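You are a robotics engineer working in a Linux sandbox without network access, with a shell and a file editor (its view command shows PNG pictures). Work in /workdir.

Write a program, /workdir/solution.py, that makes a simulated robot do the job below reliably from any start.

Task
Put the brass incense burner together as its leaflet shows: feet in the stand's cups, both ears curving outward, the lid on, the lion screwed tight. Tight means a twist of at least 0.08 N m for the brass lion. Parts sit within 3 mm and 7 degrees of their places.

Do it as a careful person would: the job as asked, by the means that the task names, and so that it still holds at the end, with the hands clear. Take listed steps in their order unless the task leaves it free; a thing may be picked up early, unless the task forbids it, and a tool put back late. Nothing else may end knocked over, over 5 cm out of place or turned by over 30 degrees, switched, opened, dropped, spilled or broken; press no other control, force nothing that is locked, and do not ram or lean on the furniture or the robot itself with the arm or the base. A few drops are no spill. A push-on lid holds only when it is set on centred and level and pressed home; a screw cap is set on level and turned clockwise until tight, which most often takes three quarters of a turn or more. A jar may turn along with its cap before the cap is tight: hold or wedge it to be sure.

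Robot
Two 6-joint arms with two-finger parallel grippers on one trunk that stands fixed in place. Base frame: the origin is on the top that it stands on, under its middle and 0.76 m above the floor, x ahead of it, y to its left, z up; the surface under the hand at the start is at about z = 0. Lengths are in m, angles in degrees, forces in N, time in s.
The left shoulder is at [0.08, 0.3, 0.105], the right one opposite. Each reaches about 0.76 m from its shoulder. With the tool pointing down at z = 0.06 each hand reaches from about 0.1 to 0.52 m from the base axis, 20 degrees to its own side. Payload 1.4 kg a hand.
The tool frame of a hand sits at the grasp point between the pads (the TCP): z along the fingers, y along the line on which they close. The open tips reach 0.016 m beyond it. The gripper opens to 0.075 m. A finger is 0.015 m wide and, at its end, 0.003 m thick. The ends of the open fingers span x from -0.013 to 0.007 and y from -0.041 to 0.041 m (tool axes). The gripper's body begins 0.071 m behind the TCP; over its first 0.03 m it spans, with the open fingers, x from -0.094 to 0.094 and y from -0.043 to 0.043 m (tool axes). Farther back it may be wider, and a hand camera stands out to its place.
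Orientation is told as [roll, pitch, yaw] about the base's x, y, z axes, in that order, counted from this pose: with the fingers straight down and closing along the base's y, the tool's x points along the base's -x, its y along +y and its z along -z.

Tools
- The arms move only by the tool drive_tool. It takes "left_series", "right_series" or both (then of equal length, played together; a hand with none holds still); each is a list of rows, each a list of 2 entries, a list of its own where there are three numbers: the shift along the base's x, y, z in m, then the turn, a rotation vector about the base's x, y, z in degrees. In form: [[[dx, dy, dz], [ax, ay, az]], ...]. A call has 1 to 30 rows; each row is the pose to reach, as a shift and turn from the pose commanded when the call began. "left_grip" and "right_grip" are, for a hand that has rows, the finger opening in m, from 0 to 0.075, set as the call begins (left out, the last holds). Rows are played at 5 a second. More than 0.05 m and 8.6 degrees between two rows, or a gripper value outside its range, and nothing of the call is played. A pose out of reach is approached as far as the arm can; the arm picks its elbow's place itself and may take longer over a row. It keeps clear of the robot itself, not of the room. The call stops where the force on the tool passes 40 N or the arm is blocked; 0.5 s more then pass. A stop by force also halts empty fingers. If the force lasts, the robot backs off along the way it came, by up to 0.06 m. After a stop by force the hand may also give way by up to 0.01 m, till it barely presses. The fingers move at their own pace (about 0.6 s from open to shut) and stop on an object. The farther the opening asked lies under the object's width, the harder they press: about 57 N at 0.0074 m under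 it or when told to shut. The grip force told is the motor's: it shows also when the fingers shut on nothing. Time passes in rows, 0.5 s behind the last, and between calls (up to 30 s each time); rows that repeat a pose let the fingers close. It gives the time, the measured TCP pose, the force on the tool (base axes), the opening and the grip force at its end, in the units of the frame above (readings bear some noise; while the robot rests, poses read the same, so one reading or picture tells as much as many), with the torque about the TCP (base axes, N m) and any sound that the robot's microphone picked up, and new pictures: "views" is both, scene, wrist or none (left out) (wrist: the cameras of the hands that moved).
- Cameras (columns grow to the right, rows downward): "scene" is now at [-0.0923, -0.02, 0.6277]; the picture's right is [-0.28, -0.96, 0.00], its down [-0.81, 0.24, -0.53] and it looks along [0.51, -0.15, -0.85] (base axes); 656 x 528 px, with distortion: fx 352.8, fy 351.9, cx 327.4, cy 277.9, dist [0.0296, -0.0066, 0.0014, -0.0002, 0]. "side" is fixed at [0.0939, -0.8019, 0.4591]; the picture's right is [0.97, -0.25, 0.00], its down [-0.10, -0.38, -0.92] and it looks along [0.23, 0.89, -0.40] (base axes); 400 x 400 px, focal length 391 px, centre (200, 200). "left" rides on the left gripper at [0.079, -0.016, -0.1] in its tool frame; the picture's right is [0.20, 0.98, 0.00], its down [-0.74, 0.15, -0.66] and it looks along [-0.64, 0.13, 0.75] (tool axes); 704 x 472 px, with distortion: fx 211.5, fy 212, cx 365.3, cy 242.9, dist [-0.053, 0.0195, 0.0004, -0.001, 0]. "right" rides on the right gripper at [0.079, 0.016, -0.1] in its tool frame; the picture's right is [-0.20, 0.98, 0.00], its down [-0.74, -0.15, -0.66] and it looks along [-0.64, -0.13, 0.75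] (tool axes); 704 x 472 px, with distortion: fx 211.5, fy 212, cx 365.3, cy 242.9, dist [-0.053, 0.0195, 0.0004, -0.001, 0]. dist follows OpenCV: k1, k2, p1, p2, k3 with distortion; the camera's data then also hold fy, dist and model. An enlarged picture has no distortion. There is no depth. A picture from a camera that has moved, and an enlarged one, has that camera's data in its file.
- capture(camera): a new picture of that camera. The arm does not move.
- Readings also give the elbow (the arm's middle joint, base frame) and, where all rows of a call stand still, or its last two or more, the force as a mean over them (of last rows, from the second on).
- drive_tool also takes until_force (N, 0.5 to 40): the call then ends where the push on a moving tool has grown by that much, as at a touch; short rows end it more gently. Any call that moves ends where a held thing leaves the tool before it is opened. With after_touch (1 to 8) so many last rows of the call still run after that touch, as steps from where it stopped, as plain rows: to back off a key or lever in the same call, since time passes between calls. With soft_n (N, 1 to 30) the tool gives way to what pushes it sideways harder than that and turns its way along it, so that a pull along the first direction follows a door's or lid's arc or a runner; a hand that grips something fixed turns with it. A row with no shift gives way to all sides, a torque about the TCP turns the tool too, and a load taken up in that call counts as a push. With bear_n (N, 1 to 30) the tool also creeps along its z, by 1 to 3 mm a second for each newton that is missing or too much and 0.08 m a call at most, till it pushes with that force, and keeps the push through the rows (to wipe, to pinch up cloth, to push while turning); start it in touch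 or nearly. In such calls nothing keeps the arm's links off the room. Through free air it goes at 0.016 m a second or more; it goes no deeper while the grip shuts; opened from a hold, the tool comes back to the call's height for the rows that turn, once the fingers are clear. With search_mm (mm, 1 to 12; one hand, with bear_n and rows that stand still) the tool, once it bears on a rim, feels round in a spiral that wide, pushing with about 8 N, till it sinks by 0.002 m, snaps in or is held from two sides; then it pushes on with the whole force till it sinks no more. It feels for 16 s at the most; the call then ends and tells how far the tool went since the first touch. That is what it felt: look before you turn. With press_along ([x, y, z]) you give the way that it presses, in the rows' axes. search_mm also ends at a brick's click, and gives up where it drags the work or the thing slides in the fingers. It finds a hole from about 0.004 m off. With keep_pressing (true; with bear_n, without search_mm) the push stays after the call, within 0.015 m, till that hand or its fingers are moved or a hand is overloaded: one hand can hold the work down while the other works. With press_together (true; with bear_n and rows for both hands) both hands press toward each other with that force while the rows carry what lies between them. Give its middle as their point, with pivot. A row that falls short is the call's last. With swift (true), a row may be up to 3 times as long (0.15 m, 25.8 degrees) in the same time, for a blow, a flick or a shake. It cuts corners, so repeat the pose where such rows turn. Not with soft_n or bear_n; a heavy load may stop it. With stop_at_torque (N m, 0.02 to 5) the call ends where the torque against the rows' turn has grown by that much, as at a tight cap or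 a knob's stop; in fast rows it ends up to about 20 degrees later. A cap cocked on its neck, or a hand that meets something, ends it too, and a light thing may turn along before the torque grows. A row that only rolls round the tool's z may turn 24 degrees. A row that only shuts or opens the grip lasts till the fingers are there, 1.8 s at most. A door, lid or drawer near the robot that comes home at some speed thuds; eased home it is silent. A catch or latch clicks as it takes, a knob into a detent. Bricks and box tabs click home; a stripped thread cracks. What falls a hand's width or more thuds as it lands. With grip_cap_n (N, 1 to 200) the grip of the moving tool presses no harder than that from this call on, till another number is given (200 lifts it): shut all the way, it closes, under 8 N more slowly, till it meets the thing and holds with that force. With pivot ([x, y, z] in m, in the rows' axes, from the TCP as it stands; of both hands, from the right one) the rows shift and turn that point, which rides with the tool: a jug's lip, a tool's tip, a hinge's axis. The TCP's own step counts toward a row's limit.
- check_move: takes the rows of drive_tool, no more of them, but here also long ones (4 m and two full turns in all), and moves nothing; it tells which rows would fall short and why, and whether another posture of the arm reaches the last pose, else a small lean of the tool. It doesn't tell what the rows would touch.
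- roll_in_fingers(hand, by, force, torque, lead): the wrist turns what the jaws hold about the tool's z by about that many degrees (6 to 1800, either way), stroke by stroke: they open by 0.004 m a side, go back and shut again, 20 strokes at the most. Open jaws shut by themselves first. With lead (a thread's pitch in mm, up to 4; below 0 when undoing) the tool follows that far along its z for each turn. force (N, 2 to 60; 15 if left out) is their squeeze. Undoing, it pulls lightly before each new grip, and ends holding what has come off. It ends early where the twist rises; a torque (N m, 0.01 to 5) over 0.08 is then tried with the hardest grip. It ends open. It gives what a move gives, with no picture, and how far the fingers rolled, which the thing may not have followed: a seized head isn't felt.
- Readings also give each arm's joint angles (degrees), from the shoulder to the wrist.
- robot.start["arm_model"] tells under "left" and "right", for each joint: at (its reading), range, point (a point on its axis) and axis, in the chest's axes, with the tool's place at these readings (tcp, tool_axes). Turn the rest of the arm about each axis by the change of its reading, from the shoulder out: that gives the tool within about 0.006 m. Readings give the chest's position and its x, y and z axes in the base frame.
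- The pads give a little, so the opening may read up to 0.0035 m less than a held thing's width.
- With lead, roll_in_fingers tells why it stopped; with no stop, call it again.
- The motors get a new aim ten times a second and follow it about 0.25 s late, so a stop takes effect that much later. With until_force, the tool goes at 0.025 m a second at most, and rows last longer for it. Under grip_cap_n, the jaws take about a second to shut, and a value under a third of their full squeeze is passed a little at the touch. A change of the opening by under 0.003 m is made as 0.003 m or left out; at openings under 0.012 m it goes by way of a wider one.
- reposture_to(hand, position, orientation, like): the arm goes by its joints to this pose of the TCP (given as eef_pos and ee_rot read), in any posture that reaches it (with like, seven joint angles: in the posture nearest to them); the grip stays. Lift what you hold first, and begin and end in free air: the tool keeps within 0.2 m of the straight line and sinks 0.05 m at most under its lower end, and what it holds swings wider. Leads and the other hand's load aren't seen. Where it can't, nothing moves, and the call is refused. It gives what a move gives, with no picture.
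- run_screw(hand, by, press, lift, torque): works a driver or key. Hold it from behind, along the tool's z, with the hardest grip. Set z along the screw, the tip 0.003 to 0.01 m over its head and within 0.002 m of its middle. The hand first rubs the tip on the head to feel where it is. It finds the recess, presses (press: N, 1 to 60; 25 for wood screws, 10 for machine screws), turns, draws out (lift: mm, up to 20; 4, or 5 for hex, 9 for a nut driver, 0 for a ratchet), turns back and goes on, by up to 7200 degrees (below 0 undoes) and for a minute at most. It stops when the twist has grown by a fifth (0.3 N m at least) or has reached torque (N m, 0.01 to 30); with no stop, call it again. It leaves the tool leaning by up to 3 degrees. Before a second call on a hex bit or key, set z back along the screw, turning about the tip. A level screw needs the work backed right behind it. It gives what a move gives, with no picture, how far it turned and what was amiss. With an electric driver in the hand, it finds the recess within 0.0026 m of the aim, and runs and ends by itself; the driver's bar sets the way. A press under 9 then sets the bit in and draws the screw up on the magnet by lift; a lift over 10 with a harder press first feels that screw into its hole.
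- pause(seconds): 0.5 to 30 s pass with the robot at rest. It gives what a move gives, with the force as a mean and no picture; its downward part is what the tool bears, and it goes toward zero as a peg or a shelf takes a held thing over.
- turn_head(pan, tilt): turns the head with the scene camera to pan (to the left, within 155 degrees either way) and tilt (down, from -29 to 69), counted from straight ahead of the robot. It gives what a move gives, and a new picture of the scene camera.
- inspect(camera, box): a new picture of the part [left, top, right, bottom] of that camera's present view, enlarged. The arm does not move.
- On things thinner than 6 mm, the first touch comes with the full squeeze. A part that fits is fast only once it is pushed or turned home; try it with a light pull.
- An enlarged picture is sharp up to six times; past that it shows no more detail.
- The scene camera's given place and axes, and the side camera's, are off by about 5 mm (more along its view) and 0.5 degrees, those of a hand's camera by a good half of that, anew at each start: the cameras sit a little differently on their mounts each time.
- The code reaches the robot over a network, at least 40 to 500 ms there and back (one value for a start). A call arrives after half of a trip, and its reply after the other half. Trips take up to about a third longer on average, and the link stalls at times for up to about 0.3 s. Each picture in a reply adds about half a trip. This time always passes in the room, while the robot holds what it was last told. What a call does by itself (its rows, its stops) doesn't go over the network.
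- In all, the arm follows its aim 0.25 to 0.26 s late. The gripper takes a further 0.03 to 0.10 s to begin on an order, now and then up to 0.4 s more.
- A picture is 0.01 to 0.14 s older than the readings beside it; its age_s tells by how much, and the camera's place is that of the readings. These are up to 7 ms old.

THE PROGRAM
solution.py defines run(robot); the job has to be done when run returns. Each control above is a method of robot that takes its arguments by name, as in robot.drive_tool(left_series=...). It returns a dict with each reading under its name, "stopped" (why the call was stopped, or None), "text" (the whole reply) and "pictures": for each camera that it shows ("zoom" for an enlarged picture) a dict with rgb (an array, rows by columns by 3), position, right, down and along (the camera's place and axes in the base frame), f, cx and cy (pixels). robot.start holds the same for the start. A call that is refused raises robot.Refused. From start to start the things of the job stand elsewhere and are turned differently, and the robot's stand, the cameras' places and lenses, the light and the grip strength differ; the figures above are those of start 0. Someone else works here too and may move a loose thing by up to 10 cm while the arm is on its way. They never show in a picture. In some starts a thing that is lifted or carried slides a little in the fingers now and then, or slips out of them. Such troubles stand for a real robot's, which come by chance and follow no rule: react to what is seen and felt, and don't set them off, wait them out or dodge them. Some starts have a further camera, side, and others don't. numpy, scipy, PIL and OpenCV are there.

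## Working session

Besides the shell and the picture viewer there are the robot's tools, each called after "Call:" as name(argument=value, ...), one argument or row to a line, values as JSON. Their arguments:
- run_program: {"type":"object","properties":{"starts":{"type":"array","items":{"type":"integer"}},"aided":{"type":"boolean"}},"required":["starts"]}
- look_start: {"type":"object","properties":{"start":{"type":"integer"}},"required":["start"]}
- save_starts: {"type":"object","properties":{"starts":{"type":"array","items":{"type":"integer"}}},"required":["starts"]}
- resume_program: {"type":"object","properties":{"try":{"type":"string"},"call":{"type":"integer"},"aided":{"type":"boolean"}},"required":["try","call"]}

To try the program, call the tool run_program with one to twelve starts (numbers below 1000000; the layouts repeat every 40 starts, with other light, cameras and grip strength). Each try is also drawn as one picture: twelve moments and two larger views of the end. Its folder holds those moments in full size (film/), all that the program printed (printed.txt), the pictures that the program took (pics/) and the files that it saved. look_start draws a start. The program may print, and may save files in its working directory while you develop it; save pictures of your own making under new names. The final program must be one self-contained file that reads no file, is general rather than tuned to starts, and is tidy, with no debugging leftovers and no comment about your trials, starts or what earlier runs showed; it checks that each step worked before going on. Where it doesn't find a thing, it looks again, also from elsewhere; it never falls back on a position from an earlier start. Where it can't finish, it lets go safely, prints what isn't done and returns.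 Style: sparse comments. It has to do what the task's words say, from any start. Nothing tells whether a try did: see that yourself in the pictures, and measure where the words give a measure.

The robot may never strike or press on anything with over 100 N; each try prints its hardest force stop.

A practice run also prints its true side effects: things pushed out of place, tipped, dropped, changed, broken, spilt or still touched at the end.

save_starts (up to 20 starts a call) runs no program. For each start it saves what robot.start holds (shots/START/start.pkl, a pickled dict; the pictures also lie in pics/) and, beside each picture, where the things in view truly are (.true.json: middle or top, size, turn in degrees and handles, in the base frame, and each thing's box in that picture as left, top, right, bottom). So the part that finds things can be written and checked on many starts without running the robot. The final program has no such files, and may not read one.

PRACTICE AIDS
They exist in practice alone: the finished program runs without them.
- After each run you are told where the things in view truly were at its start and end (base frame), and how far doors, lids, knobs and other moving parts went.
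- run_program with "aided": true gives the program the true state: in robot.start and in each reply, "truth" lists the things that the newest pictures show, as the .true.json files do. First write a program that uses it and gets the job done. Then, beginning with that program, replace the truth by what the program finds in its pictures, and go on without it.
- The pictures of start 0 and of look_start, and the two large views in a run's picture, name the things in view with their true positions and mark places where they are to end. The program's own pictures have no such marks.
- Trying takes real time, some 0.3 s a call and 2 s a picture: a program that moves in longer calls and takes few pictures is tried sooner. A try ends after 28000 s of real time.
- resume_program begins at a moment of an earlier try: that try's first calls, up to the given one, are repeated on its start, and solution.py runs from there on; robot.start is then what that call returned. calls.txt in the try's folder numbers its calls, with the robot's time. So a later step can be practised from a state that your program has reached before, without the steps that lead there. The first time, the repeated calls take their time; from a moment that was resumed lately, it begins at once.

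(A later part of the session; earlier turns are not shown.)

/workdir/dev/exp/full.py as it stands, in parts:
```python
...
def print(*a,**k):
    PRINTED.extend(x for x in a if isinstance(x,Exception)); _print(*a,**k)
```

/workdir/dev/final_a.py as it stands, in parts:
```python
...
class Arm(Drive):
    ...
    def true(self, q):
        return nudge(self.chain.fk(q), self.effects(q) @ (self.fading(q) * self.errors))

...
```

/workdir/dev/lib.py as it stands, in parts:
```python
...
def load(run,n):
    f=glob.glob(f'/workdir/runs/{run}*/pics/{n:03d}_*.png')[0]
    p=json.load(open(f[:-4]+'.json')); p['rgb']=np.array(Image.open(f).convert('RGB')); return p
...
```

```bash
cd /workdir/dev; cat src/40_arm.py src/45_hand.py src/37_search.py
```

```text
# ---------------------------------------------------------------- moving an arm

DEAD_BAND = np.array([0.25, 0.7, 0.75, 0.95, 0.65, 0.7]) * DEG
STIFFNESS = np.array([80, 80, 80, 10, 10, 10.0])
OPEN = 0.075


class Trouble(Exception):
    """A step did not work out and may be tried again."""


def between(a, b, n):
    return [a + (b - a) * k / n for k in range(1, n + 1)]


class Drive:
    """The motors of one arm. Each joint rests within a dead band of its aim, so aims lead the wanted angles."""

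    def __init__(self, robot, side):
        self.robot, self.side = robot, side
        self.chain = Chain(robot.start["arm_model"][side], np.array(robot.start["chest position"]))
        self.sag, self.band = np.zeros(6), DEAD_BAND.copy()
        self.weight, self.weight_at, self.opening = 0, np.zeros(3), OPEN
        self.take(robot.start)
        self.resync()

    @staticmethod
    def pose_in(reply, side):
        turn = Rotation.from_euler("xyz", reply[side + "_ee_rot"], degrees=True).as_matrix()
        return pose(reply[side + "_eef_pos"], turn @ TOOL_DOWN)

    def take(self, reply):
        self.reply, self.gap = reply, reply[self.side + "_finger_gap"]
        self.q = self.chain.ik(self.pose_in(reply, self.side))
        self.held_back = any("out of reach" in key for key in reply)

    def resync(self):
        """Makes the present pose the commanded one."""
        self.aim = self.q
        self.take(self.robot.reposture_to(hand=self.side, position=self.reply[self.side + "_eef_pos"],
                                          orientation=self.reply[self.side + "_ee_rot"]))

    def play(self, aims, grip=None, **options):
        steps = []
        for before, aim in zip([self.aim, *aims], aims):
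            d = offset(self.chain.fk(aim), self.chain.fk(before))
            size = max(np.linalg.norm(d[:3]) / 0.035, np.linalg.norm(d[3:]) / (7 * DEG),
                       np.abs(aim - before).max() / (7 * DEG))
            steps += between(before, aim, int(size) + 1)
        if grip is not None:
            options[self.side + "_grip"] = float(np.clip(grip, 0, OPEN))
            self.opening = grip or self.opening
        for k in range(0, len(steps), 30):
            start, chunk = self.chain.fk(self.aim), steps[k:k + 30]
            rows = [[d[:3].tolist(), (d[3:] / DEG).tolist()] for d in (offset(self.chain.fk(q), start) for q in chunk)]
            self.take(self.robot.drive_tool(**{self.side + "_series": rows}, **options))
            self.aim = chunk[-1]
            if why := self.reply["stopped"]:
                self.resync()
                raise Trouble(why)

    def set_grip(self, grip, **options):
        self.play([self.aim] * 2, grip, **options)

    def lead(self, q, push=0):
        """What the aims have to add to these angles to bear the load and to push down with a force."""
        J = lever(self.chain.fk(q)[:3, :3] @ self.weight_at) @ self.chain.jacobian(q)
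        return self.sag + J[2] * (self.weight - push) / STIFFNESS

    def follow(self, path, push=0, learn=True, **options):
        """Leads the joints along a path, pushing down meanwhile if asked to, and leaves them slack at its end."""
        lean, aims = np.zeros(6), []
        for before, q in zip([self.q, *path], path):
            lean = np.clip(lean + (q - before) / (0.04 * DEG), -1, 1)
            aims.append(q + self.lead(q, push) + self.band * lean)
        self.play([*aims, *aims[-1:] * 3, path[-1] + self.lead(path[-1])], **options)
        if learn and not push and not self.held_back:
            short = np.where(np.abs(lean) == 1, np.clip(path[-1] - self.q, -2 * DEG, 2 * DEG), 0)
            self.sag = np.clip(self.sag + 0.35 * short, -2.5 * DEG, 2.5 * DEG)
            self.band = np.clip(self.band + 0.2 * short * lean, 0.5 * DEAD_BAND, 2.5 * DEAD_BAND)

    def settle(self, goal, point, within, tries=8):
        """Brings a point of the hand to its place at the goal, each time moving only the joints that pay."""
        if self.chain.room(goal) < 0:
            raise Trouble("a pose is out of reach")
        J = lever(self.chain.fk(goal)[:3, :3] @ point) @ self.chain.jacobian(goal)
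        J[3:] *= 0.05
        scatter = (J ** 2).sum(0) * (0.12 * DEG) ** 2
        for _ in range(tries):
            miss = J @ (goal - self.q)
            if np.linalg.norm(miss) < within or self.held_back and np.linalg.norm(miss) > 5 * MM:
                return
            options = []
            for chosen in itertools.product((False, True), repeat=6):
                step = np.zeros(6)
                if any(chosen):
                    step[[*chosen]] = np.linalg.lstsq(J[:, [*chosen]], miss, rcond=None)[0]
                    options.append((((miss - J @ step) ** 2).sum() + scatter[[*chosen]].sum(), step))
            step = min(options, key=first)[1]
            self.follow([self.q + np.where(step != 0, np.sign(step) * np.maximum(np.abs(step), 0.05 * DEG), 0)])


# ---------------------------------------------------------------- where a hand truly is

PAD, FINGERTIP = np.array([[1, 0, 8], [2, 0, 13]]) * MM


def gripper_balls():
    """Balls that fill the shut gripper of the right arm: centre, radius, and the side to which they open."""
    balls, z = [], 14.5
    while z > -60:
        far, inner, outer = finger_section(z)
        r = (outer - inner) / 2
        step = max(1.4 * r, 3)
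        balls += [(x, side * (inner + r), z, r, side) for side in (-1, 1)
                  for x in np.linspace(far + r, 6.3 - r, int((6.3 - far - 2 * r) / step) + 2)]
        z -= step
    balls += [(x, y, -74, 19, 0) for x in (-81, -56, -31, -6) for y in (-48, -24, 0, 24, 48)]
    balls += [(-44, 0, z, 37, 0) for z in (-105, -135, -166)] + [(-80, 0, -127, 27, 0)]
    balls += [(10, 3, -108, 13, 0), (35, 7, -108, 13, 0), (58, 11, -108, 13, 0), (83, 16, -106, 24, 0)]
    return np.array(balls) * [MM, MM, MM, MM, 1]


# Balls along the links, each as a blend of the skeleton's points.
LINK_BALLS = np.maximum(1 - np.abs(np.arange(6) - np.c_[[0.8, 1, *np.linspace(2, 3, 6), 3.5, 4, 5]]), 0)


def pivoted(hand, angle):
    """The hand turned about the line between its pads."""
    return hand @ pose(PAD, rot(EY * angle)) @ pose(-PAD)


def heading_pose(position, heading, tilt):
    return pose(position, rot(EZ * heading) @ rot(-EY * tilt) @ TOOL_DOWN)


class Arm(Drive):
    """An arm with a running estimate of how its hand lies off the motors' readings."""

    def __init__(self, robot, side):
        super().__init__(robot, side)
        self.outward = np.sign(self.chain.base[1])
        self.balls = gripper_balls() * [1, -self.outward, 1, 1, -self.outward]
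        self.radii = np.r_[self.balls[:, 3], np.full(len(LINK_BALLS) - 3, 0.05), 0.048, 0.045, 0.046]
        self.held, self.hold, self.grip, self.misses = None, None, None, 0
        self.rest = self.tucked(self.outward * 50 * DEG, 0.2, 0.25, 35)
        self.forget()
        picture = robot.start["pictures"][side]
        start = Drive.pose_in(robot.start, side)
        self.hand = Body(start)
        self.camera = View(picture, self.hand, inv(start) @ camera_pose(picture))

    def forget(self):
        self.errors = np.zeros(self.effects(self.q).shape[1])
        self.unknown = np.eye(len(self.errors))
        self.last_seen, self.calibrated = self.q, False

    def slack(self, q):
        """How far each joint lies off its reading for each unknown: drift, zeros, gear ratios and bending."""
        tool, points, axes = self.chain.frames(q)
        wrist = apply(tool, self.chain.wrist)
        places = np.array([(points[1] + points[2]) / 2, (points[2] + points[3]) / 2, (points[3] + wrist) / 2, wrist,
                           wrist + 0.07 * tool[:3, 2], apply(tool, self.weight_at)])
        levers = (np.cross(EZ, places - points[:, None]) * axes[:, None]).sum(2)
        torques = np.triu(levers, -1) @ [13, 10, 4.5, 4, 7.5, self.weight]
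        sizes = [np.radians([0.1, 0.12, 0.12, 0.25, 0.45, 0.45]), np.full(6, 1.8 * DEG),
                 (q - np.radians([0, 0, 100, 50, 90, 0])) * 0.012, torques * np.radians([0, 0.3, 0.3, 1.2, 2.5, 2.5])]
        return np.hstack([np.diag(size) for size in sizes])

    def mounts(self, tool):
        """How the unknown seats of the arm's base and of its camera move the hand."""
        return np.hstack([lever(tool[:3, 3] - self.chain.base) @ np.sqrt(doubt(7, 3, 1.2, 0.7)),
                          block_diag(tool[:3, :3] * 0.5 * MM, tool[:3, :3] * 0.4 * DEG)])

    def effects(self, q):
        return np.hstack([self.chain.jacobian(q) @ self.slack(q), self.mounts(self.chain.fk(q))])

    def fading(self, q):
        fade = np.ones(len(self.errors))
        fade[:6] = np.exp(-np.abs(q - self.last_seen).sum() / (50 * DEG))
        return fade

    def true(self, q):
        return nudge(self.chain.fk(q), self.effects(q) @ (self.fading(q) * self.errors))

    def joints_for(self, T):
        """The readings at which the hand truly has this pose; NaN where there are none."""
        q = self.chain.ik(T)
        for _ in range(3):
            if np.isnan(q).any():
                break
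            q = self.chain.ik(self.chain.fk(q) @ inv(self.true(q)) @ T)
        return q

    def rough_joints(self, poses):
        """Like joints_for, for a stack of poses and to about a degree."""
        steps = (self.mounts(np.eye(4)) * self.errors[24:]).reshape(6, 2, 6).sum(2).T
        base, camera = (inv(nudge(np.eye(4), step)) for step in steps)
        q = self.chain.ik(base @ poses @ camera)
        samples = q[np.isfinite(self.strain(q))]
        samples = samples[::len(samples) // 16 + 1]
        return q - np.mean([self.slack(sample)[:, 6:] @ self.errors[6:24] for sample in (*samples, self.q)], 0)

    def expect(self):
        """Sets the hand's body to where the readings put it."""
        fade, X = self.fading(self.q), self.effects(self.q)
        self.errors, self.last_seen = self.errors * fade, self.q
        self.unknown = self.unknown * np.outer(fade, fade) + np.diag(1 - fade ** 2)
        self.hand.expect(self.true(self.q), X @ self.unknown @ X.T + doubt(0.3, 0.3, 0.1, 0.1))
        if self.held:
            self.held.T = self.hand.T @ self.hold

    def learn(self):
        """Takes in where the last fit has found the hand."""
        gain = self.unknown @ self.effects(self.q).T @ np.linalg.inv(self.hand.doubt)
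        self.errors = self.errors + gain @ offset(self.hand.T, self.hand.expected)
        self.unknown = self.unknown - gain @ (self.hand.doubt - self.hand.doubt_left) @ gain.T

    def screens(self):
        """The bodies of the arm that may hide things."""
        points = self.chain.skeleton(self.q) / MM
        stalk = apply(self.hand.T, np.array([[0, 0, -108], [100, -20 * self.outward, -105]]) * MM) / MM
        links = Shape([rod(a, b, 42, sides=8) for a, b in zip(points, points[1:])] + [rod(*stalk, 6, 22, 8)])
        return [Rider(self.hand, fingers_shape(self.gap / MM + 1.5)), Rider(self.hand, PALM), Body(np.eye(4), links)]

    def gripper(self, hand, gap):
        return apply(hand, self.balls[:, :3] + self.balls[:, 4:] * EY * np.asarray(gap)[..., None, None] / 2)

    def bulk(self, q, hand, gap):
        """The centres of the balls that stand for gripper and links, for one posture or a stack of them."""
        points = self.chain.skeleton(q)
        points += (apply(hand, self.chain.wrist[None]) - points[..., 4:5, :]) * np.c_[[0, 0.5, 0.5, 1, 1, 1]]
        return np.concatenate([self.gripper(hand, gap), LINK_BALLS @ points], -2)

    def volume(self, path, gap):
        """The balls of the arm and its load at each posture of a path: centres and radii."""
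        hands = np.array([self.true(q) for q in path])
        load = apply(hands @ self.hold, self.held.shape.sparse) if self.held else np.zeros((len(path), 0, 3))
        return np.hstack([self.bulk(np.array(path), hands, gap), load]), np.r_[self.radii, np.zeros(load.shape[1])]

    def strain(self, q):
        """How awkward postures are; infinite for those that are out of bounds."""
        room = self.chain.room(q) / DEG
        q = np.nan_to_num(q) / DEG
        allowed = (room > 3) & (q[..., 0] < 88) & (q[..., 0] > -60) & (q[..., 1] > -36) & (q[..., 2] > 22)
        return np.where(allowed, (5 / np.maximum(room, 3)) ** 2 + ((q[..., 4] - 90) / 75) ** 4 + (q[..., 5] / 115) ** 4
                        + np.maximum(45 - q[..., 2], 0) / 25 + np.maximum(-15 - q[..., 1], 0) / 20, np.inf)

    def eased(self, T):
        """Joints for a pose, or for the nearest one tipped outward that the wrist allows."""
        across = unit(np.cross(T[:3, 3] - self.chain.base, EZ))
        for tip in range(0, 70, 3):
            q = self.joints_for(nudge(T, np.r_[0, 0, 0, across * tip * DEG]))
            if np.isfinite(self.strain(q)):
                return q
        return np.full(6, np.nan)

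    def leaning(self, q):
        """The turn that would set the load upright."""
        up = (self.true(q) @ self.hold)[:3, 2]
        return unit(np.cross(up, EZ)) * np.arccos(min(up[2], 1))

    def levelled(self, path):
        """A path bent so that the load stays as upright as the joints allow."""
        bent = []
        for q in path[:-1]:
            hand, turn = self.true(q), self.leaning(q)
            options = (self.joints_for(nudge(hand, np.r_[0, 0, 0, share * turn])) for share in np.arange(1, 0, -0.1))
            bent.append(next((option for option in options if self.chain.room(option) > DEG), q))
        bent.append(path[-1])
        return bent if np.abs(np.diff([self.q, *bent], axis=0)).max() < 20 * DEG else path

    def tucked(self, heading, radius=0.25, height=0.28, tilt=45):
        place = self.chain.base[:2] + radius * np.array([np.cos(heading), np.sin(heading)])
        return self.chain.ik(heading_pose([*place, height], heading, tilt * DEG))

    @property
    def parking(self):
        """Out of the scene camera's way, but low over the table as long as there is a load."""
        return self.tucked(-self.outward * 20 * DEG, 0.2, 0.16, 20) if self.held else self.rest

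    def bearing(self, point):
        return np.arctan2(point[1] - self.chain.base[1], point[0] - self.chain.base[0])


# ---------------------------------------------------------------- searching the table

def leaflet_in(view):
    """The leaflet's pose: where a band inside its border is brightest against a band outside."""
    along = np.linspace(0.05, 0.95, 10)[:, None]
    board = pose(axes=rot(EX * 63 * DEG))
    best, grid = np.array([0.5, 0, -90 * DEG]), np.array([0.25, 0.4, 75 * DEG])
    for band, counts in ((0.016, (36, 56, 31)), (0.006, (13, 13, 13)), (0.003, (9, 9, 9))):
        bright = np.log(view.smooth(max(1, round(band * view.f[0] / 1.6))).max(2) + 10)
        rings = []
        for inset in (band, -band):
            corners = np.array([[-1, 0, 0], [1, 0, 0], [1, 1, 0], [-1, 1, 0]]) * [0.21 - inset, 0.297 - 2 * inset, 0]
            ring = np.vstack([a + along * (b - a) for a, b in zip(corners, np.roll(corners, -1, 0))])
            rings.append(apply(board, ring + inset * EY))
        xs, ys, yaws = (c + np.linspace(-g, g, n) for c, g, n in zip(best, grid, counts))
        places = np.array([(x, y, 0) for x in xs for y in ys])[:, None]
        scores = []
        for yaw in yaws:
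            inner, outer = (cv2.remap(bright, view.project(places + ring @ rot(EZ * yaw).T).astype(np.float32), None,
                                      cv2.INTER_LINEAR, borderMode=cv2.BORDER_REPLICATE) for ring in rings)
            scores.append(np.clip(inner - outer, -0.3, 0.25).mean(1) + 0.15 * inner.mean(1))
        k, i = np.unravel_index(np.argmax(scores), np.shape(scores))
        best, grid = np.array([*places[i, 0, :2], yaws[k]]), 3 * grid / (np.array(counts) - 1)
    return pose([*best[:2], 0], rot(EZ * best[2]))


class Chart:
    """A picture redrawn on the table's plane, with a map for each material: 1 yes, -1 no, 0 hidden."""

    STEP, CORNER, SIZE = 0.002, np.array([-0.06, -0.56]), (450, 560)

    def __init__(self, view):
        self.eye = view.T[:3, 3]
        self.places = np.dstack(np.meshgrid(*map(np.arange, self.SIZE))) * self.STEP + self.CORNER
        pixels = view.project(np.dstack([self.places, np.zeros(self.SIZE[::-1])]))
        colour = cv2.remap(view.smooth(2), pixels.astype(np.float32), None, cv2.INTER_LINEAR)
        self.seen = view.inside(pixels, 12) & (colour.max(2) > 8)
        middle = self.seen & (np.linalg.norm(self.places - [0.22, -0.02], axis=2) < 0.18)
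        red, green, blue = np.moveaxis(colour / np.median(colour[middle if middle.any() else self.seen], 0), 2, 0)
        yellow, ruddy = (green - blue) / (green + blue + 0.08), (red - green) / (red + green + 0.08)
        brass = np.clip(np.minimum(yellow - 0.19, 2 * ruddy + 0.02) / 0.06, -1, 1)
        wood = np.clip(np.minimum(ruddy - 0.065, yellow) / 0.035, -1, 1) * (brass < 0)
        self.maps = {"brass": brass * self.seen, "wood": wood * self.seen}
        self.bare = self.seen & (np.abs(yellow) < 0.1) & (np.abs(ruddy) < 0.06) & (green > 0.55)

    def cells(self, points):
        """Where the rays through these points meet the table, in cells."""
        spread = self.eye[2] / np.maximum(self.eye[2] - points[..., 2:], 0.05)
        return (self.eye[:2] + (points[..., :2] - self.eye[:2]) * spread - self.CORNER) / self.STEP

    def outline(self, shape, T):
        """The cells that a body covers, as a padded mask and that mask's corner."""
        cells = np.round(self.cells(apply(T, shape.cloud))).astype(int)
        corner = cells.min(0) - 6
        mask = np.zeros((cells.max(0) + 7 - corner)[::-1], np.uint8)
        mask[tuple((cells - corner).T[::-1])] = 1
        return cv2.morphologyEx(mask, cv2.MORPH_CLOSE, np.ones((3, 3))), corner

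    def window(self, values, corner, size):
        warp = np.float32([[1, 0, -corner[0]], [0, 1, -corner[1]]])
        return cv2.warpAffine(values.astype(np.float32), warp, tuple(map(int, size)), flags=cv2.INTER_NEAREST)

    def cover(self, body):
        mask, corner = self.outline(body.shape, body.T)
        covered = self.window(cv2.dilate(mask, np.ones((3, 3))), -corner, self.SIZE) > 0
        for values in self.maps.values():
            values[covered] = 0

    def cover_leaflet(self, leaflet):
        corners = apply(leaflet.T, [[-0.21, 0, 0], [0.21, 0, 0], [0.21, 0.136, 0.265], [-0.21, 0.136, 0.265]])
        covered = cv2.fillConvexPoly(np.zeros(self.seen.shape, np.uint8), self.cells(corners).astype(np.int32), 1) > 0
        self.bare &= ~covered
        for values in self.maps.values():
            values[covered] = np.minimum(values[covered], 0.1)

    def match(self, shape, T, reach):
        """Slides a body up to reach over the table to where its outline suits the map best: score and pose."""
        mask, corner = self.outline(shape, T)
        rim = cv2.dilate(mask, np.ones((7, 7))) - mask
        template = (0.6 * mask / mask.sum() - 0.4 * rim / rim.sum()).astype(np.float32)
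        n = int(reach / self.STEP)
        patch = self.window(self.maps[shape.tone], corner - n, np.array(mask.shape[::-1]) + 2 * n)
        _, score, _, place = cv2.minMaxLoc(cv2.matchTemplate(patch, template, cv2.TM_CCORR))
        shrink = 1 - apply(T, shape.middle)[2] / self.eye[2]
        return score, shifted(T, [*((np.array(place) - n) * self.STEP * shrink), 0])

    def at_height(self, shape, T, height=0):
        """The pose slid along the line of sight till the body's lowest point is at this height."""
        ray = apply(T, shape.middle) - self.eye
        return shifted(T, ray / ray[2] * (height - apply(T, shape.hull)[:, 2].min()))

    def tip(self, shape, T):
        """Tips a body about till its outline suits the map best: score and pose."""
        best = self.match(shape, T, 0.008)
        for angle, axis in itertools.product((14, 14, 7), AROUND):
            tipped = best[1] @ pose(shape.middle, rot(axis * angle * DEG)) @ pose(-shape.middle)
            best = max(best, self.match(shape, self.at_height(shape, tipped), 0.006), key=first)
        return best

    def search(self, shape, poses, count):
        """The likeliest poses of a body anywhere on the table, from poses given about the origin."""
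        solid = cv2.erode((self.maps[shape.tone] > 0.5).astype(np.uint8), np.ones((3, 3)))
        seeds = self.places[solid > 0]
        _, index, sizes = np.unique(seeds // 0.09, axis=0, return_inverse=True, return_counts=True)
        found = []
        for k in np.flatnonzero(sizes >= 6):
            for T in poses:
                shrink = 1 - apply(T, shape.middle)[2] / self.eye[2]
                xy = self.eye[:2] + (seeds[index.ravel() == k].mean(0) - self.eye[:2]) * shrink
                found.append(self.match(shape, shifted(T, [*xy, 0]), 0.055))
        found = sorted(found, key=first, reverse=True)[:6 * count]
        found = sorted((self.match(shape, T, 0.008) for _, T in found), key=first, reverse=True)
        best = []
        for score, T in found:
            steps = [offset(T, other) for _, other in best]
            if all(np.linalg.norm(s[:3]) > 0.015 or np.linalg.norm(s[3:]) > 22 * DEG for s in steps):
                best.append((score, T))
        return best[:count]
```

```bash
cd /workdir/dev; cat src/50_table.py
```

```text
# ---------------------------------------------------------------- what is where

TURN_STEP = {"bowl": 15, "block": 12, "ear": 12, "lion": 20, "stand": 360, "lid": 360}
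WORK_AREA = np.array(list(itertools.product(np.linspace(0.05, 0.62, 8), np.linspace(-0.38, 0.32, 8), (0, 0.1))))
WELL_SEEN = 0.42


def turned(degrees):
    return pose(axes=rot(EZ * degrees * DEG))


SEATS = {"bowl": [pose([0, 0, 26.5 * MM]) @ turned(yaw) for yaw in (0, 120, 240)],
         "ear": [turned(yaw) @ pose([SOCKET_OUT * MM, 0, SOCKET_TOP * MM]) for yaw in (0, 180)],
         "lid": [pose([0, 0, (NECK_TOP - 6.8) * MM]) @ turned(yaw) for yaw in range(0, 360, 30)],
         "lion": [pose([0, 0, (KNOB_TOP + 3) * MM]) @ turned(yaw) for yaw in range(0, 360, 10)]}


class Moved(Trouble):
    """A thing is no longer where it was seen."""


class Part(Body):
    """A thing of the job. It rests on the table, is held, or is seated on a carrier."""

    def __init__(self, kind):
        super().__init__(None, SHAPES[kind])
        self.kind, self.carrier, self.seat = kind, None, None
        self.sure, self.astray, self.home = False, False, False
        self.support, self.detours, self.alarms = 0, 0, 0
        self.last_place = WORK_AREA.mean(0) * [1, 1, 0]

    @property
    def middle(self):
        return apply(self.T, self.shape.middle)

    def play(self):
        """How far it may lie off its seat."""
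        return doubt(0.5, 1, 2, 3) if self.kind == "ear" else doubt(0.7, 1, 0.7, 0.1 if self.kind == "lid" else 2)

    def sit(self):
        """Judges from the last fit whether it sits in its place on its carrier."""
        relative = inv(self.carrier.T) @ self.T
        seats = SEATS[self.kind]
        if self.kind in ("lid", "lion"):
            height = relative[2, 3] if self.kind == "lion" else seats[0][2, 3]
            seats = [pose([0, 0, min(height, seats[0][2, 3] + 0.5 * MM)], rot(EZ * yaw_of(relative)))]
        seat = min(seats, key=lambda s: np.abs(s - relative).sum())
        miss = offset(relative, seat)
        self.home = np.hypot(*miss[:2]) < 2.5 * MM and abs(miss[2]) < 2 * MM and np.linalg.norm(miss[3:]) < 6 * DEG
        self.seat = seat if self.home else relative
        return self.home

    def unseat(self):
        self.carrier, self.seat, self.home = None, None, False

    def suppose(self, T, xy=2, yaw=2):
        """Expects it to rest about there."""
        level = self.kind != "ear" and T[2, 2] > (0.99 if self.kind == "lion" else 0.999)
        yaw = 0.1 if level and self.kind == "lid" else yaw
        if level and self.carrier is None:
            T = pose([*T[:2, 3], 0], rot(EZ * yaw_of(T)))
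        if self.carrier:
            self.expect(T, doubt(xy + 3, 3, 3, yaw + 3))
        elif level:
            self.expect(T, doubt(xy, 0.3, 0.15, yaw))
        else:
            self.expect(T, doubt(xy, 0.6 * xy, 1.5 * yaw, yaw) if self.astray else doubt(xy, 1.2, 3, yaw))


class Table:
    """The parts, as the cameras find them."""

    def __init__(self, robot):
        self.robot = robot
        self.arms = [Arm(robot, side) for side in ("left", "right")]
        picture = robot.start["pictures"]["scene"]
        self.head = Body(camera_pose(picture), None, doubt(0.1, 8, 0.6, 0.01))
        self.camera = View(picture, self.head)
        self.parts = [Part(kind) for kind in ("stand", "bowl", "lid", "block", "ear", "ear", "lion")]
        self.stand, self.bowl, self.lid, self.block, *self.ears, self.lion = self.parts
        self.pieces = [self.bowl, *self.ears, self.lid, self.lion]
        self.leaflet, self.chart = None, None

    def carrier_of(self, part):
        return {"bowl": self.stand, "lion": self.lid}.get(part.kind, self.bowl)

    def open_seats(self, part):
        """The seats that a part can be in as things stand."""
        carrier = self.carrier_of(part)
        taken = [other.seat for other in self.pieces if other is not part and other.home]
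        ready = part in self.pieces and (carrier.sure if carrier is self.stand else carrier.home)
        return [seat for seat in SEATS[part.kind] if not any(seat is other for other in taken)] if ready else []

    def nearest_seat(self, part, T):
        """The open seat that is nearest to a pose, and the step from there to the pose."""
        seats = [(seat, offset(T, self.carrier_of(part).T @ seat)) for seat in self.open_seats(part)]
        return min(seats, key=lambda s: np.linalg.norm(s[1] * [1, 1, 1, 0.05, 0.05, 0.05]), default=(None, np.ones(6)))

    def holder(self, part):
        return next((arm for arm in self.arms if arm.held is part), None)

    def loose(self, part):
        return part.carrier is None and not self.holder(part)

    def placed(self):
        return [part for part in self.parts if part.T is not None]

    def burner(self):
        return [self.stand, *(part for part in self.pieces if part.carrier)]

    def in_sight(self, view, part):
        blockers = [*self.placed(), *self.screens()]
        return len(view.contour(part, blockers)[0]) > max(0.5 * len(view.contour(part, [part])[0]), 40)

    def screens(self):
        return [screen for arm in self.arms for screen in arm.screens()]

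    def links(self, parts):
        return [(part, part.carrier, part.seat, part.play()) for part in parts if part.carrier in parts]

    def fit_burner(self, view, T, blockers):
        """Fits the stand with all that sits on it, starting from a pose of the stand."""
        parts = self.burner()
        for part in parts:
            part.suppose(part.carrier.T @ part.seat if part.carrier else T, 5, 6)
        support = fit([view], parts, parts, blockers, (5, 2.5, 1.2), self.links(parts))
        for part in parts:
            part.support = support.get((view, part), 0)
        return np.mean([part.support for part in parts[:2] if part is self.stand or part.home])

    def candidates(self, chart, part):
        if part is self.stand and self.bowl.carrier:
            cloud = np.vstack([apply(inv(part.T) @ member.T, member.shape.cloud) for member in self.burner()])
            whole = types.SimpleNamespace(cloud=cloud, middle=cloud.mean(0), tone="brass")
            return [T for _, T in chart.search(whole, [turned(yaw) for yaw in range(0, 360, 15)], 6)]
        poses = [resting(part.kind, down, yaw=yaw * DEG) for down in RESTS[part.kind]
                 for yaw in range(0, 360, TURN_STEP[part.kind] if down == UPRIGHT else min(TURN_STEP[part.kind], 20))]
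        found = [T for _, T in chart.search(part.shape, poses, 8 if len(RESTS[part.kind]) > 2 else 3)]
        if part is self.stand:
            return [T @ turned(yaw) for T in found[:2] for yaw in range(0, 120, 12)]
        if part.kind == "ear" and self.block.T is not None:
            found += [self.block.T @ pose([x, 0, 0.028]) @ turned(yaw) for x in (-0.035, 0.035) for yaw in (90, -90)]
        return found

    def tumbled(self, view, chart, part, screens):
        """Poses in which a part that has fallen may lie, also leaning on or on top of something."""
        shape, supports = part.shape, [body for body in self.placed() if body.sure]
        poses = [resting(part.kind, down, yaw=yaw * DEG) for down in directions(50) for yaw in range(0, 360, 30)]
        for _, T in chart.search(shape, poses, 14):
            part.expect(chart.tip(shape, T)[1], doubt(6, 6, 12, 12))
            fit([view], [part], [part], screens, (8, 4, 2))
            for height in np.arange(0, 0.04, 0.002):
                T = chart.at_height(shape, part.T, height)
                if all(body.shape.depth(apply(inv(body.T) @ T, shape.sparse)) < 2 * MM for body in supports):
                    yield T
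                    break

    def find_seated(self, view, part, blockers):
        """Tells whether a missing part lies in one of its seats after all."""
        carrier, before, results = self.carrier_of(part), part.T, []
        for seat in self.open_seats(part)[::{"lid": 12, "lion": 3}.get(part.kind, 1)]:
            part.expect(carrier.T @ seat, doubt(2, 2, 3, 10))
            results.append((fit([view], [part], [part], blockers, (3, 2, 1.2)).get((view, part), 0), part.T))
        support, part.T = max([(0.5, before), *results], key=first)
        if support > 0.5:
            part.carrier = carrier
            part.sit()
        return support > 0.5

    def judge(self, view, chart, part, T, blockers):
        """Fits a part from this pose on. Returns how well edges and colours bear it out."""
        if part is self.stand:
            support = self.fit_burner(view, T, blockers)
            return support, 1 if self.bowl.carrier else chart.match(part.shape, part.T, 0)[0]
        part.suppose(T, 5, 8)
        support = fit([view], [part], [part], blockers, (5, 2.5, 1.2)).get((view, part), 0)
        return support, chart.match(part.shape, part.T, 0)[0]

    def find(self, view, wanted):
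        """Confirms or searches the wanted parts in one view. Those that it finds become sure."""
        chart, screens = Chart(view), self.screens()
        chart.cover_leaflet(self.leaflet)

        def blockers():
            return screens + [p for p in self.placed() if p.sure]

        def accept(part):
            for member in self.burner() if part is self.stand else [part]:
                member.sure = True
                if member is not self.block:
                    chart.cover(member)

        def good(support, colour, least=WELL_SEEN):
            return support > least and colour > 0.35 and support + colour > 1.05

        for part in self.placed():
            if part.sure and part.carrier is None:
                accept(part)
        for part in wanted:
            before = [(p, p.T) for p in self.placed()]
            least = 0.55 if part.astray else WELL_SEEN
            if part.T is not None and good(*self.judge(view, chart, part, part.T, blockers()), least):
                accept(part)
            else:
                for p, T in before:
                    p.T = T
        for part in (part for part in wanted if not part.sure):
            if self.find_seated(view, part, blockers()):
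                accept(part)
                continue
            before, results = [(p, p.T) for p in self.parts], []
            poses = self.candidates(chart, part) + ([] if part.T is None else [part.T])
            if part.astray and part in self.pieces:
                poses += self.tumbled(view, chart, part, screens)
            for T in poses:
                if all(np.linalg.norm(apply(T, part.shape.middle) - p.middle) > 0.02 for p in self.placed() if p.sure):
                    results.append((self.judge(view, chart, part, T, blockers()), part.T))
            best = max(results, key=lambda r: sum(r[0]), default=None)
            if best and good(*best[0]):
                self.judge(view, chart, part, best[1], blockers())
                accept(part)
            else:
                for p, T in before:
                    p.T = T
        return chart

    def wide_view(self, name, camera):
        strays = [part.last_place * [1, 1, 0] + AROUND * [0.25, 0.25, 0] for part in self.parts if part.astray]
        box = box_round(camera, np.vstack([WORK_AREA, *strays]))
        return box and View(mosaic(self.robot, name, box, camera.size), camera.body, camera.mount)

    def find_leaflet(self, view):
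        """Finds the large parts, corrects the scene camera's pose by them, and finds the leaflet."""
        whole = View(self.robot.capture(camera="scene")["pictures"]["scene"], self.head)
        self.leaflet = Body(leaflet_in(whole), SHAPES["leaflet"])
        self.find(view, self.parts[:3])
        upright = [part for part in self.parts[:3] if part.sure]
        for part in upright:
            part.suppose(part.T, 10, 3)
        fit([view], upright, [*upright, self.head], spans=(3, 1.5, 1.2))
        self.leaflet.T = leaflet_in(whole)

    def overview(self):
        """Goes over the whole table with the scene camera. What is hidden from it keeps its place."""
        for arm in self.arms:
            arm.expect()
        view = self.wide_view("scene", self.camera)
        if self.leaflet is None:
            self.find_leaflet(view)
        wanted = [part for part in self.parts if self.loose(part) and (not part.sure or self.in_sight(view, part))]
        for part in wanted:
            part.sure = False
        self.chart = self.find(view, wanted)
        if self.stand in wanted and self.stand.sure:
            gone = [part for part in self.burner()[1:] if part.support < 0.25 and self.in_sight(view, part)]
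            gone += [part for part in self.burner()[1:] if part.carrier in gone and part not in gone]
            for part in gone:
                part.unseat()
                part.T, part.sure, part.astray = None, False, True
            if gone:
                self.find(view, gone)

    def zoom(self, name, camera, points):
        box = box_round(camera, points, camera.size / 6)
        if box:
            return View(self.robot.inspect(camera=name, box=box)["pictures"]["zoom"], camera.body, camera.mount)

    def glance(self, arm):
        """Checks that none of the loose things in sight has left its place."""
        for each in self.arms:
            each.expect()
        things = [part for part in self.placed() if part.sure and self.loose(part) and part.alarms < 3]
        if not things:
            return
        points = np.vstack([apply(part.T, part.shape.hull) + margin for part in things for margin in 0.008 * AROUND])
        views = [self.zoom(arm.side, arm.camera, points), self.zoom("scene", self.camera, points)]
        for part in things:
            blockers, supports = [p for p in self.placed() if p is not part] + self.screens(), []
            for view in (view for view in views if view and self.in_sight(view, part)):
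                twin = Body(part.T, part.shape, doubt(6, 3, 2, 4))
                supports += fit([view], [twin], [twin], blockers, (7, 3, 1.5)).values()
            if max(supports, default=1) < 0.22:
                part.sure, part.alarms = False, part.alarms + 1
                raise Moved(f"the {part.kind} has been moved")

    def measure(self, arm, subjects, focus, grip):
        """Fits hand, load and subjects in the hand's camera and the scene camera. Returns the views if that works."""
        bodies = [*subjects, arm.held] if arm.held else [*subjects]
        points = np.vstack([apply(p.T, p.shape.hull) for p in focus or bodies])
        points = np.vstack([points + margin for margin in 0.008 * AROUND])
        wrist, scene = self.zoom(arm.side, arm.camera, points), self.zoom("scene", self.camera, points)
        views = [view for view in (wrist, scene) if view]
        blockers, before = [*self.placed(), *self.screens()], [(p, p.T) for p in bodies]
        for attempt in range(2):
            links = self.links(subjects)
            for part, T in before:
                part.suppose(T, 2 + 3 * attempt, 2 + 4 * attempt)
                if not self.loose(part) and not part.carrier:
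                    part.expect(T, doubt(100, 100, 50, 50) if part is arm.held else doubt(4, 4, 2, 2))
            if arm.held:
                slack = doubt(0.7, 0.7, 1, 1) if grip is None else grip
                links.append((arm.held, arm.hand, arm.hold, slack + attempt * doubt(3, 3, 8, 8)))
            if wrist and not arm.held and (attempt or not arm.calibrated):
                aim(wrist, subjects, blockers, 3 if arm.calibrated else 8)
            spans = (10, 6, 3, 1.5, 1) if attempt or not arm.calibrated else (5, 2.5, 1.2, 0.8)
            support = fit(views, bodies, [arm.hand, *bodies], blockers, spans, links)
            seen = [max((support.get((view, part), 0) for view in views), default=0)
                    for part in (bodies[0], arm.held or bodies[0])]
            crossings = [(scene, arm.held), *((wrist, part) for part in subjects)]
            ties = [support[key] for key in crossings if key in support]
            tied = max(ties, default=0) > WELL_SEEN if arm.calibrated else sum(ties) > 0.52 * len(ties)
            if min(seen) > WELL_SEEN and (tied or not subjects):
                arm.learn()
                if arm.held:
                    arm.hold = inv(arm.hand.T) @ arm.held.T
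                return views
            arm.hand.T = arm.hand.expected
        for part, T in before:
            part.T = T

    def find_load(self, arm):
        """Searches the hand's camera for a load that has swung or slid in the fingers."""
        part, hand, results = arm.held, arm.hand.T, []
        view = self.zoom(arm.side, arm.camera, apply(hand, PAD) + 1.6 * part.shape.radius * AROUND)
        blockers, sag = [*self.placed(), *self.screens()], hand[:3, 1] * hand[2, 1] - EZ
        for angle, slid in itertools.product(range(-90, 91, 15), (0, 0.008)):
            part.expect(shifted(pivoted(hand, angle * DEG) @ arm.hold, slid * sag), doubt(4, 4, 8, 8))
            results.append((fit([view], [part], [part], blockers, (8, 4, 2, 1)).get((view, part), 0), part.T))
        support, T = max(results, key=first)
        if support > WELL_SEEN:
            arm.hold = inv(hand) @ T
        arm.expect()
        return support > WELL_SEEN

    def look(self, arm, subjects, focus=None, grip=None):
        """Measures hand, load and subjects against each other.

        focus names the parts to zoom in on; grip is the doubt about a load that has just been gripped."""
        for each in self.arms:
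            each.expect()
        hold, views = arm.hold, self.measure(arm, subjects, focus, grip)
        if not views and arm.held and self.find_load(arm):
            views = self.measure(arm, subjects, focus, doubt(1.5, 1.5, 3, 3))
        arm.misses = 0 if views else arm.misses + 1
        if not views:
            arm.hold, part = hold, subjects[0] if subjects else arm.held
            part.astray = self.loose(part)
            part.sure = not part.astray
            raise Trouble(f"the {part.kind} is not where it was expected")
        if arm.held and grip is None and np.linalg.norm(offset(arm.hold, hold)[3:]) > 10 * DEG:
            raise Trouble(f"the {arm.held.kind} has swung in the fingers")
        return views
```

```bash
cd /workdir/dev; grep -n "def room" -A8 src/10_kin.py; grep -n "LEAFLET\|leaflet" src/25_parts.py src/55_paths.py; cat mkd.sh mk.sh ck.py; ls /workdir/shots | sort -n | tr '\n' ' '; grep -n "ARMKEYS" exp/dbg.py; ls /workdir; ls /workdir/shots/34 /workdir/shots/34/pics
```

```text
74:    def room(self, q):
75-        """Least distance of the joints from their ends."""
76-        return np.nan_to_num(np.minimum(q - self.limits[:, 0], self.limits[:, 1] - q).min(-1), nan=-9.0)
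src/25_parts.py:60:def leaflet_shape():
src/25_parts.py:66:          "lion": lion_shape(), "block": block_shape(), "leaflet": leaflet_shape()}
src/55_paths.py:49:        things = [*self.placed(), self.leaflet] if self.leaflet else []
#!/bin/bash
cd /workdir/dev; cat src/[0-8]*.py exp/dbg.py exp/full.py > ../solution.py
for a in "$@"; do echo "$a" >> ../solution.py; done
python3 -c "import ast;ast.parse(open('/workdir/solution.py').read())" && echo built
#!/bin/bash
cd /workdir/dev; cat "$@" > ../solution.py
from lib import *
import os
os.chdir('/tmp')
for f in sorted(glob.glob('/workdir/dev/src/[4-8]*.py'))+['/workdir/dev/exp/dbg.py']: exec(compile(open(f).read(),f,'exec'))
def log(*a): print(*a)
class Dummy: Refused=Exception; start=None
def ck(run,tag,C=None): return restore(C or Hands,Dummy(),glob.glob(f'/workdir/runs/{run}*/ck_{tag}.pkl')[0])
0 1 2 3 4 5 6 7 8 9 10 11 12 13 14 15 16 17 18 19 20 21 22 23 24 25 26 27 28 29 34 74 114 154 194 234 274 314 52:ARMKEYS=('errors','unknown','last_seen','sag','band','aim','q','gap','hold','calibrated','misses','weight','weight_at','opening')
57:      arms=[({k:getattr(a,k) for k in ARMKEYS},a.camera.mount,idx(a.held),{k:v for k,v in a.reply.items() if k!='pictures'}) for a in c.arms])
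dev
pics
runs
shots
solution.py
start0
/workdir/shots/34:
pics
start.pkl

/workdir/shots/34/pics:
000_left.json
000_left.png
000_left.true.json
000_right.json
000_right.png
000_right.true.json
000_scene.json
000_scene.png
000_scene.true.json
000_side.json
000_side.png
000_side.true.json
```

```bash
cd /workdir/dev; cp -r src src_bak6; cat exp/dbg.py | head -90; cat lib.py; sed -n 55,70p src/25_parts.py; python3 -c "
import json
print(json.dumps(json.load(open('/workdir/shots/34/pics/000_scene.true.json')))[:2500])"
```

```text
# ---- development only
import pickle, time, os
from PIL import Image
np.set_printoptions(precision=1,suppress=True,linewidth=200)
U=np.r_[[MM]*3,[DEG]*3]; LOGF=open('log.txt','w'); COUNT=[0]; CELL=[None]
def log(*a):
    t=max(x.reply['t'] for x in CELL[0].arms) if CELL[0] else 0
    print('%4.0f'%t,*a,file=LOGF,flush=True)
def overlay(view,bodies,blockers):
    im=view.rgb.copy()
    for b in bodies:
        P,a,o=view.contour(b,list(bodies)+[x for x in blockers if x not in bodies],250)
        for (u,v),oo in zip(view.project(P).round().astype(int),o): im[v,u:u+2]=(0,255,255) if oo else (255,0,255)
    return im
_fit=fit; LAST={}
def fit(views,bodies,free,blockers=(),*a,**k):
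    r=_fit(views,bodies,free,blockers,*a,**k); LAST.update(views=views,bodies=bodies,blockers=blockers,r=r,ims=None)
    if LAST.get('on'): LAST['ims']=[overlay(v,bodies,blockers) for v in views]; LAST['n']=LAST.get('n',0)+1
    return r
_look=Table.look
def look(self,arm,subjects,*a,**k):
    CELL[0]=self; LAST.update(on=True,n=0); COUNT[0]+=1; S0=(subjects or [arm.held])[0]; T0=S0.T; h0=arm.hold; ok='FAIL'; t0=time.process_time()
    try:
        r=_look(self,arm,subjects,*a,**k); ok='ok'; return r
    finally:
        LAST['on']=False; vs=LAST['views']
        log(' look',COUNT[0],arm.side[0],ok,'x%d'%LAST['n'],' '.join('%s:%s'%(b.kind,'/'.join('%.2f'%LAST['r'].get((v,b),-1) for v in vs)) for b in LAST['bodies']),'hand',offset(arm.hand.T,arm.hand.expected)/U,'subj',(offset(S0.T,T0)/U)[[0,1,2,5]],*(['hold',offset(arm.hold,h0)/U] if arm.held else []),'%.1fs'%(time.process_time()-t0))
        ims=LAST['ims']; ims[0]=ims[0][::-1,::-1]; M=np.zeros((max(i.shape[0] for i in ims),sum(i.shape[1] for i in ims),3),np.uint8); x=0
        for i in ims: M[:i.shape[0],x:x+i.shape[1]]=i; x+=i.shape[1]
        Image.fromarray(M).save('L%03d.jpg'%COUNT[0],quality=88)
Table.look=look
_over=Table.overview
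def overview(self):
    CELL[0]=self; t0=time.process_time(); _over(self)
    log('overview %.1fs'%(time.process_time()-t0),*['%s%s %s d%s'%(p.kind,'' if p.sure else '?',p.middle/MM,np.round(-p.T[2,:3]*10)) for p in self.placed()])
Table.overview=overview

def true_of(reply,name): return [t for t in reply.get('truth',[]) if name in t['name']]
class Counted:
    def __init__(s,robot,n=0,start=None): s.r,s.n,s.start,s.Refused,s.last=robot,n,start or robot.start,robot.Refused,None
    def __getattr__(s,k):
        f=getattr(s.r,k)
        def call(**kw):
            s.n+=1; s.last=r=f(**kw)
            for line in str(r.get('text','')).splitlines():
                if line.strip() and k not in ('inspect','capture') and not line.startswith(('left_','right_','t:','chest ','head pan','left joints allow','right joints allow','stopped in','truth','{','[',' ')): log('   NOTE',k,line[:130])
            if r.get('stopped'): log('   STOPPED',r['stopped'])
            return r
        return call
ARMKEYS=('errors','unknown','last_seen','sag','band','aim','q','gap','hold','calibrated','misses','weight','weight_at','opening')
def save(c,tag):
    idx=lambda p: None if p is None else c.parts.index(p)
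    d=dict(start={k:({n:{**p,'rgb':np.zeros_like(p['rgb'])[:,:,:]} for n,p in v.items()} if k=='pictures' and 0 else v) for k,v in c.robot.start.items()},n=c.robot.n,head=c.head.T,leaflet=c.leaflet.T,chart=c.chart.__dict__,
      parts=[(p.T,idx(p.carrier),p.seat,p.sure) for p in c.parts],more=[(p.home,p.support,p.detours) for p in c.parts],stray=[(p.astray,p.last_place) for p in c.parts],grips=[a.grip and tuple(a.grip) for a in c.arms],shunned=[c.shunned[p] for p in c.pieces],tight=c.tight,
      arms=[({k:getattr(a,k) for k in ARMKEYS},a.camera.mount,idx(a.held),{k:v for k,v in a.reply.items() if k!='pictures'}) for a in c.arms])
    d['chart']={k:(v.astype(np.float32) if k=='places' else v) for k,v in d['chart'].items() if k!='maps'}
    pickle.dump(d,open('ck_%s.pkl'%tag,'wb')); log('checkpoint',tag,'call',c.robot.n)
def restore(C,robot,path):
    d=pickle.load(open(path,'rb')); rs=Drive.resync; Drive.resync=lambda s:None
    c=C(Counted(robot,d['n'],d['start'])); Drive.resync=rs; CELL[0]=c
    c.head.T=d['head']; c.leaflet=Body(d['leaflet'],SHAPES['leaflet']); c.chart=Chart.__new__(Chart); c.chart.__dict__.update(d['chart'])
    for p,(T,i,seat,sure) in zip(c.parts,d['parts']):
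        p.T,p.carrier,p.sure=T,None if i is None else c.parts[i],sure
        p.seat=seat if seat is None else next((s for s in SEATS[p.kind] if np.abs(s-seat).sum()<1e-9),seat)
    if 'more' in d:
        for p,m in zip(c.parts,d['more']): p.home,p.support,p.detours=m
        for a,g in zip(c.arms,d['grips']): a.grip=g and Grip(*g)
        for p,v in zip(c.pieces,d['shunned']):
            if v.shape==c.shunned[p].shape: c.shunned[p]=v
        for p,m in zip(c.parts,d.get('stray',[])): p.astray,p.last_place=m
        c.tight=d['tight']
    for a,(st,m,h,reply) in zip(c.arms,d['arms']):
        a.__dict__.update(st); a.camera.mount=m; a.held=None if h is None else c.parts[h]; a.reply=reply
    return c
JLOG=open('joints.pkl','wb'); _play=Drive.play
def play(self,aims,*a,**k):
    q0=self.q
    try: _play(self,aims,*a,**k)
    finally:
        r=self.reply; pickle.dump(dict(side=self.side,t=r['t'],q0=q0,aims=aims[-6:],q=self.q,F=np.r_[r[self.side+'_ft_force'],r[self.side+'_torque']],held=getattr(self,'held',None) and self.held.kind,hold=getattr(self,'hold',None),J=self.chain.jacobian(self.q),T=self.chain.fk(self.q),sag=self.sag.copy(),band=self.band.copy()),JLOG); JLOG.flush()
Drive.play=play
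def truth(c,names=('lion','lid','bowl','stand')):
    r=c.robot.capture(camera='scene'); T=r.get('truth') or []
    T=T['things'] if isinstance(T,dict) else T
    log('   truth',*['%s %s %s'%(n,np.array(t['centre'])*1000,(t['yaw'],t['tilt'])) for n in names for t in T if t['name'].endswith(n)])
import sys,glob,json,pickle,time
sys.path.insert(0,'/workdir/dev')
from util import *
for f in sorted(glob.glob('/workdir/dev/src/[0-3]*.py')): exec(compile(open(f).read(),f,'exec'))
np.set_printoptions(precision=2,suppress=True,linewidth=180)
U=np.r_[[MM]*3,[DEG]*3]
def load(run,n):
    f=glob.glob(f'/workdir/runs/{run}*/pics/{n:03d}_*.png')[0]
    p=json.load(open(f[:-4]+'.json')); p['rgb']=np.array(Image.open(f).convert('RGB')); return p
def draw(view,bodies,blockers=(),k=1,col=(0,255,255),count=500,crop=None,flip=False):
    im=cv2.resize(view.rgb,None,fx=k,fy=k,interpolation=cv2.INTER_CUBIC) if k!=1 else view.rgb.copy()
    allp=[]
    for b in bodies:
        P,a,o,_=view.contour(b,list(bodies)+list(blockers),count)
        uv=(view.project(P)+0.5)*k-0.5; allp.append(uv)
        for (u,v),oo in zip(uv,o): im[int(round(v)),int(round(u))]=col if oo else (255,0,255); im[int(round(v)),min(int(round(u))+1,im.shape[1]-1)]=col if oo else (255,0,255)
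    if crop is not None and sum(map(len,allp)):
        uv=np.vstack(allp); lo=np.maximum(uv.min(0)-crop,0).astype(int); hi=(uv.max(0)+crop).astype(int)
        im=im[lo[1]:hi[1],lo[0]:hi[0]]
    return im[::-1,::-1] if flip else im
def rectify(view,T,x,y,ppm=6,grid=5):
    xs=np.arange(x[0]*ppm,x[1]*ppm)/ppm; ys=np.arange(y[1]*ppm,y[0]*ppm,-1)/ppm
    X,Y=np.meshgrid(xs,ys); uv=view.project(apply(T,np.dstack([X,Y,0*X])*MM))
    im=cv2.remap(view.rgb,uv.astype(np.float32),None,cv2.INTER_CUBIC)
    im=np.clip(im.astype(float)*1.3,0,255).astype(np.uint8)
    for a in range(int(np.ceil(x[0]/grid))*grid,x[1],grid):
        for b in range(int(np.ceil(y[0]/grid))*grid,y[1],grid):
            cv2.circle(im,(int((a-x[0])*ppm),int((y[1]-b)*ppm)),1 if (a%10 or b%10) else 2,(0,255,255) if a and b else (255,0,0),-1)
        if a%10==0: cv2.putText(im,str(a),(int((a-x[0])*ppm)-8,im.shape[0]-4),0,0.4,(255,255,255),1)
    for b in range(int(np.ceil(y[0]/10))*10,y[1],10): cv2.putText(im,str(b),(2,int((y[1]-b)*ppm)+4),0,0.4,(255,255,255),1)
    return im
def surveys(pat='01[12]'):
    for f in sorted(glob.glob(f'/workdir/runs/{pat}*/survey.pkl')):
        n=int(f.split('/')[3].split('start')[1]); d=pickle.load(open(f,'rb'))
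        d['truth']=json.load(open(f'/workdir/shots/{n%40}/pics/000_scene.true.json'))['things']; d['n']=n
        yield d
def block_shape():
    return Shape([box(0, 0, 0, 12, 70, 35)] + [box(x, 0, 11.9, 28, 16.5, 16.5) for x in (-35, 35)],
                 tone="wood", spacing=2.5)


def leaflet_shape():
    """Origin in the middle of its front edge. The room behind it counts as part of it."""
    return Shape([capped([oblong(0, 225, 0, 210, 225), oblong(0, 293, 265, 210, 157)])], spacing=8)


SHAPES = {"stand": stand_shape(), "bowl": bowl_shape(), "lid": lid_shape(), "ear": ear_shape(),
          "lion": lion_shape(), "block": block_shape(), "leaflet": leaflet_shape()}

# Which of its own directions points down when a part rests on the table, the usual ways first.
UPRIGHT = (0, 0, -1)
RESTS = {"stand": [UPRIGHT], "bowl": [UPRIGHT], "block": [UPRIGHT], "lid": [UPRIGHT, (0.81, 0, 0.59)],
{"time_s": 0.0, "things": [{"name": "burner stand", "centre": [0.128, -0.074, 0.017], "size": [0.128, 0.128, 0.034], "yaw": -40.0, "tilt": 0, "foot_top_z": [0.0, 0.034], "box": [337, 334, 393, 393]}, {"name": "burner bowl", "centre": [0.337, -0.199, 0.052], "size": [0.129, 0.096, 0.104], "yaw": -57.0, "tilt": 0, "foot_top_z": [0.0, 0.104], "box": [389, 255, 435, 300]}, {"name": "burner lid", "centre": [0.235, 0.083, 0.025], "size": [0.068, 0.068, 0.05], "yaw": -140.0, "tilt": 0, "foot_top_z": [0.0, 0.05], "box": [286, 306, 313, 331]}, {"name": "burner ear", "centre": [0.415, -0.072, 0.053], "size": [0.039, 0.03, 0.083], "yaw": 44.0, "tilt": 2, "foot_top_z": [0.011, 0.095], "box": [353, 239, 368, 265]}, {"name": "burner ear", "centre": [0.463, -0.123, 0.053], "size": [0.039, 0.03, 0.083], "yaw": 44.0, "tilt": 2, "foot_top_z": [0.011, 0.095], "box": [371, 226, 385, 251]}, {"name": "brass lion",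 "centre": [0.313, -0.004, 0.01], "size": [0.024, 0.038, 0.046], "yaw": -12.0, "tilt": 96, "foot_top_z": [-0.01, 0.029], "box": [326, 287, 344, 300]}, {"name": "sweets box leaflet", "centre": [0.567, 0.326, 0.133], "size": [0.42, 0.193, 0.265], "yaw": 135.0, "tilt": 0, "foot_top_z": [0.0, 0.265], "box": [133, 123, 299, 280]}, {"name": "wooden ear block", "centre": [0.428, -0.108, 0.014], "size": [0.14, 0.07, 0.028], "yaw": -46.0, "tilt": 0, "foot_top_z": [0.0, 0.029], "box": [346, 242, 395, 281]}, {"name": "burner leaflet", "centre": [0.682, 0.034, 0.134], "size": [0.42, 0.193, 0.265], "yaw": 38.0, "tilt": 1, "foot_top_z": [0.0, 0.269], "box": [268, 100, 387, 253]}, {"name": "lotus seed dish", "centre": [0.541, 0.562, 0.023], "size": [0.065, 0.056, 0.046], "yaw": 145.0, "tilt": 0, "foot_top_z": [0.0, 0.046]}, {"name": "dining chair", "centre": [0.455, -0.313, -0.342], "size": [0.524, 0.526, 0.836], "yaw": -132.0, "tilt": 0, "foot_top_z": [-0.76, 0.076], "box": [384, 175, 526, 286]}]}
```

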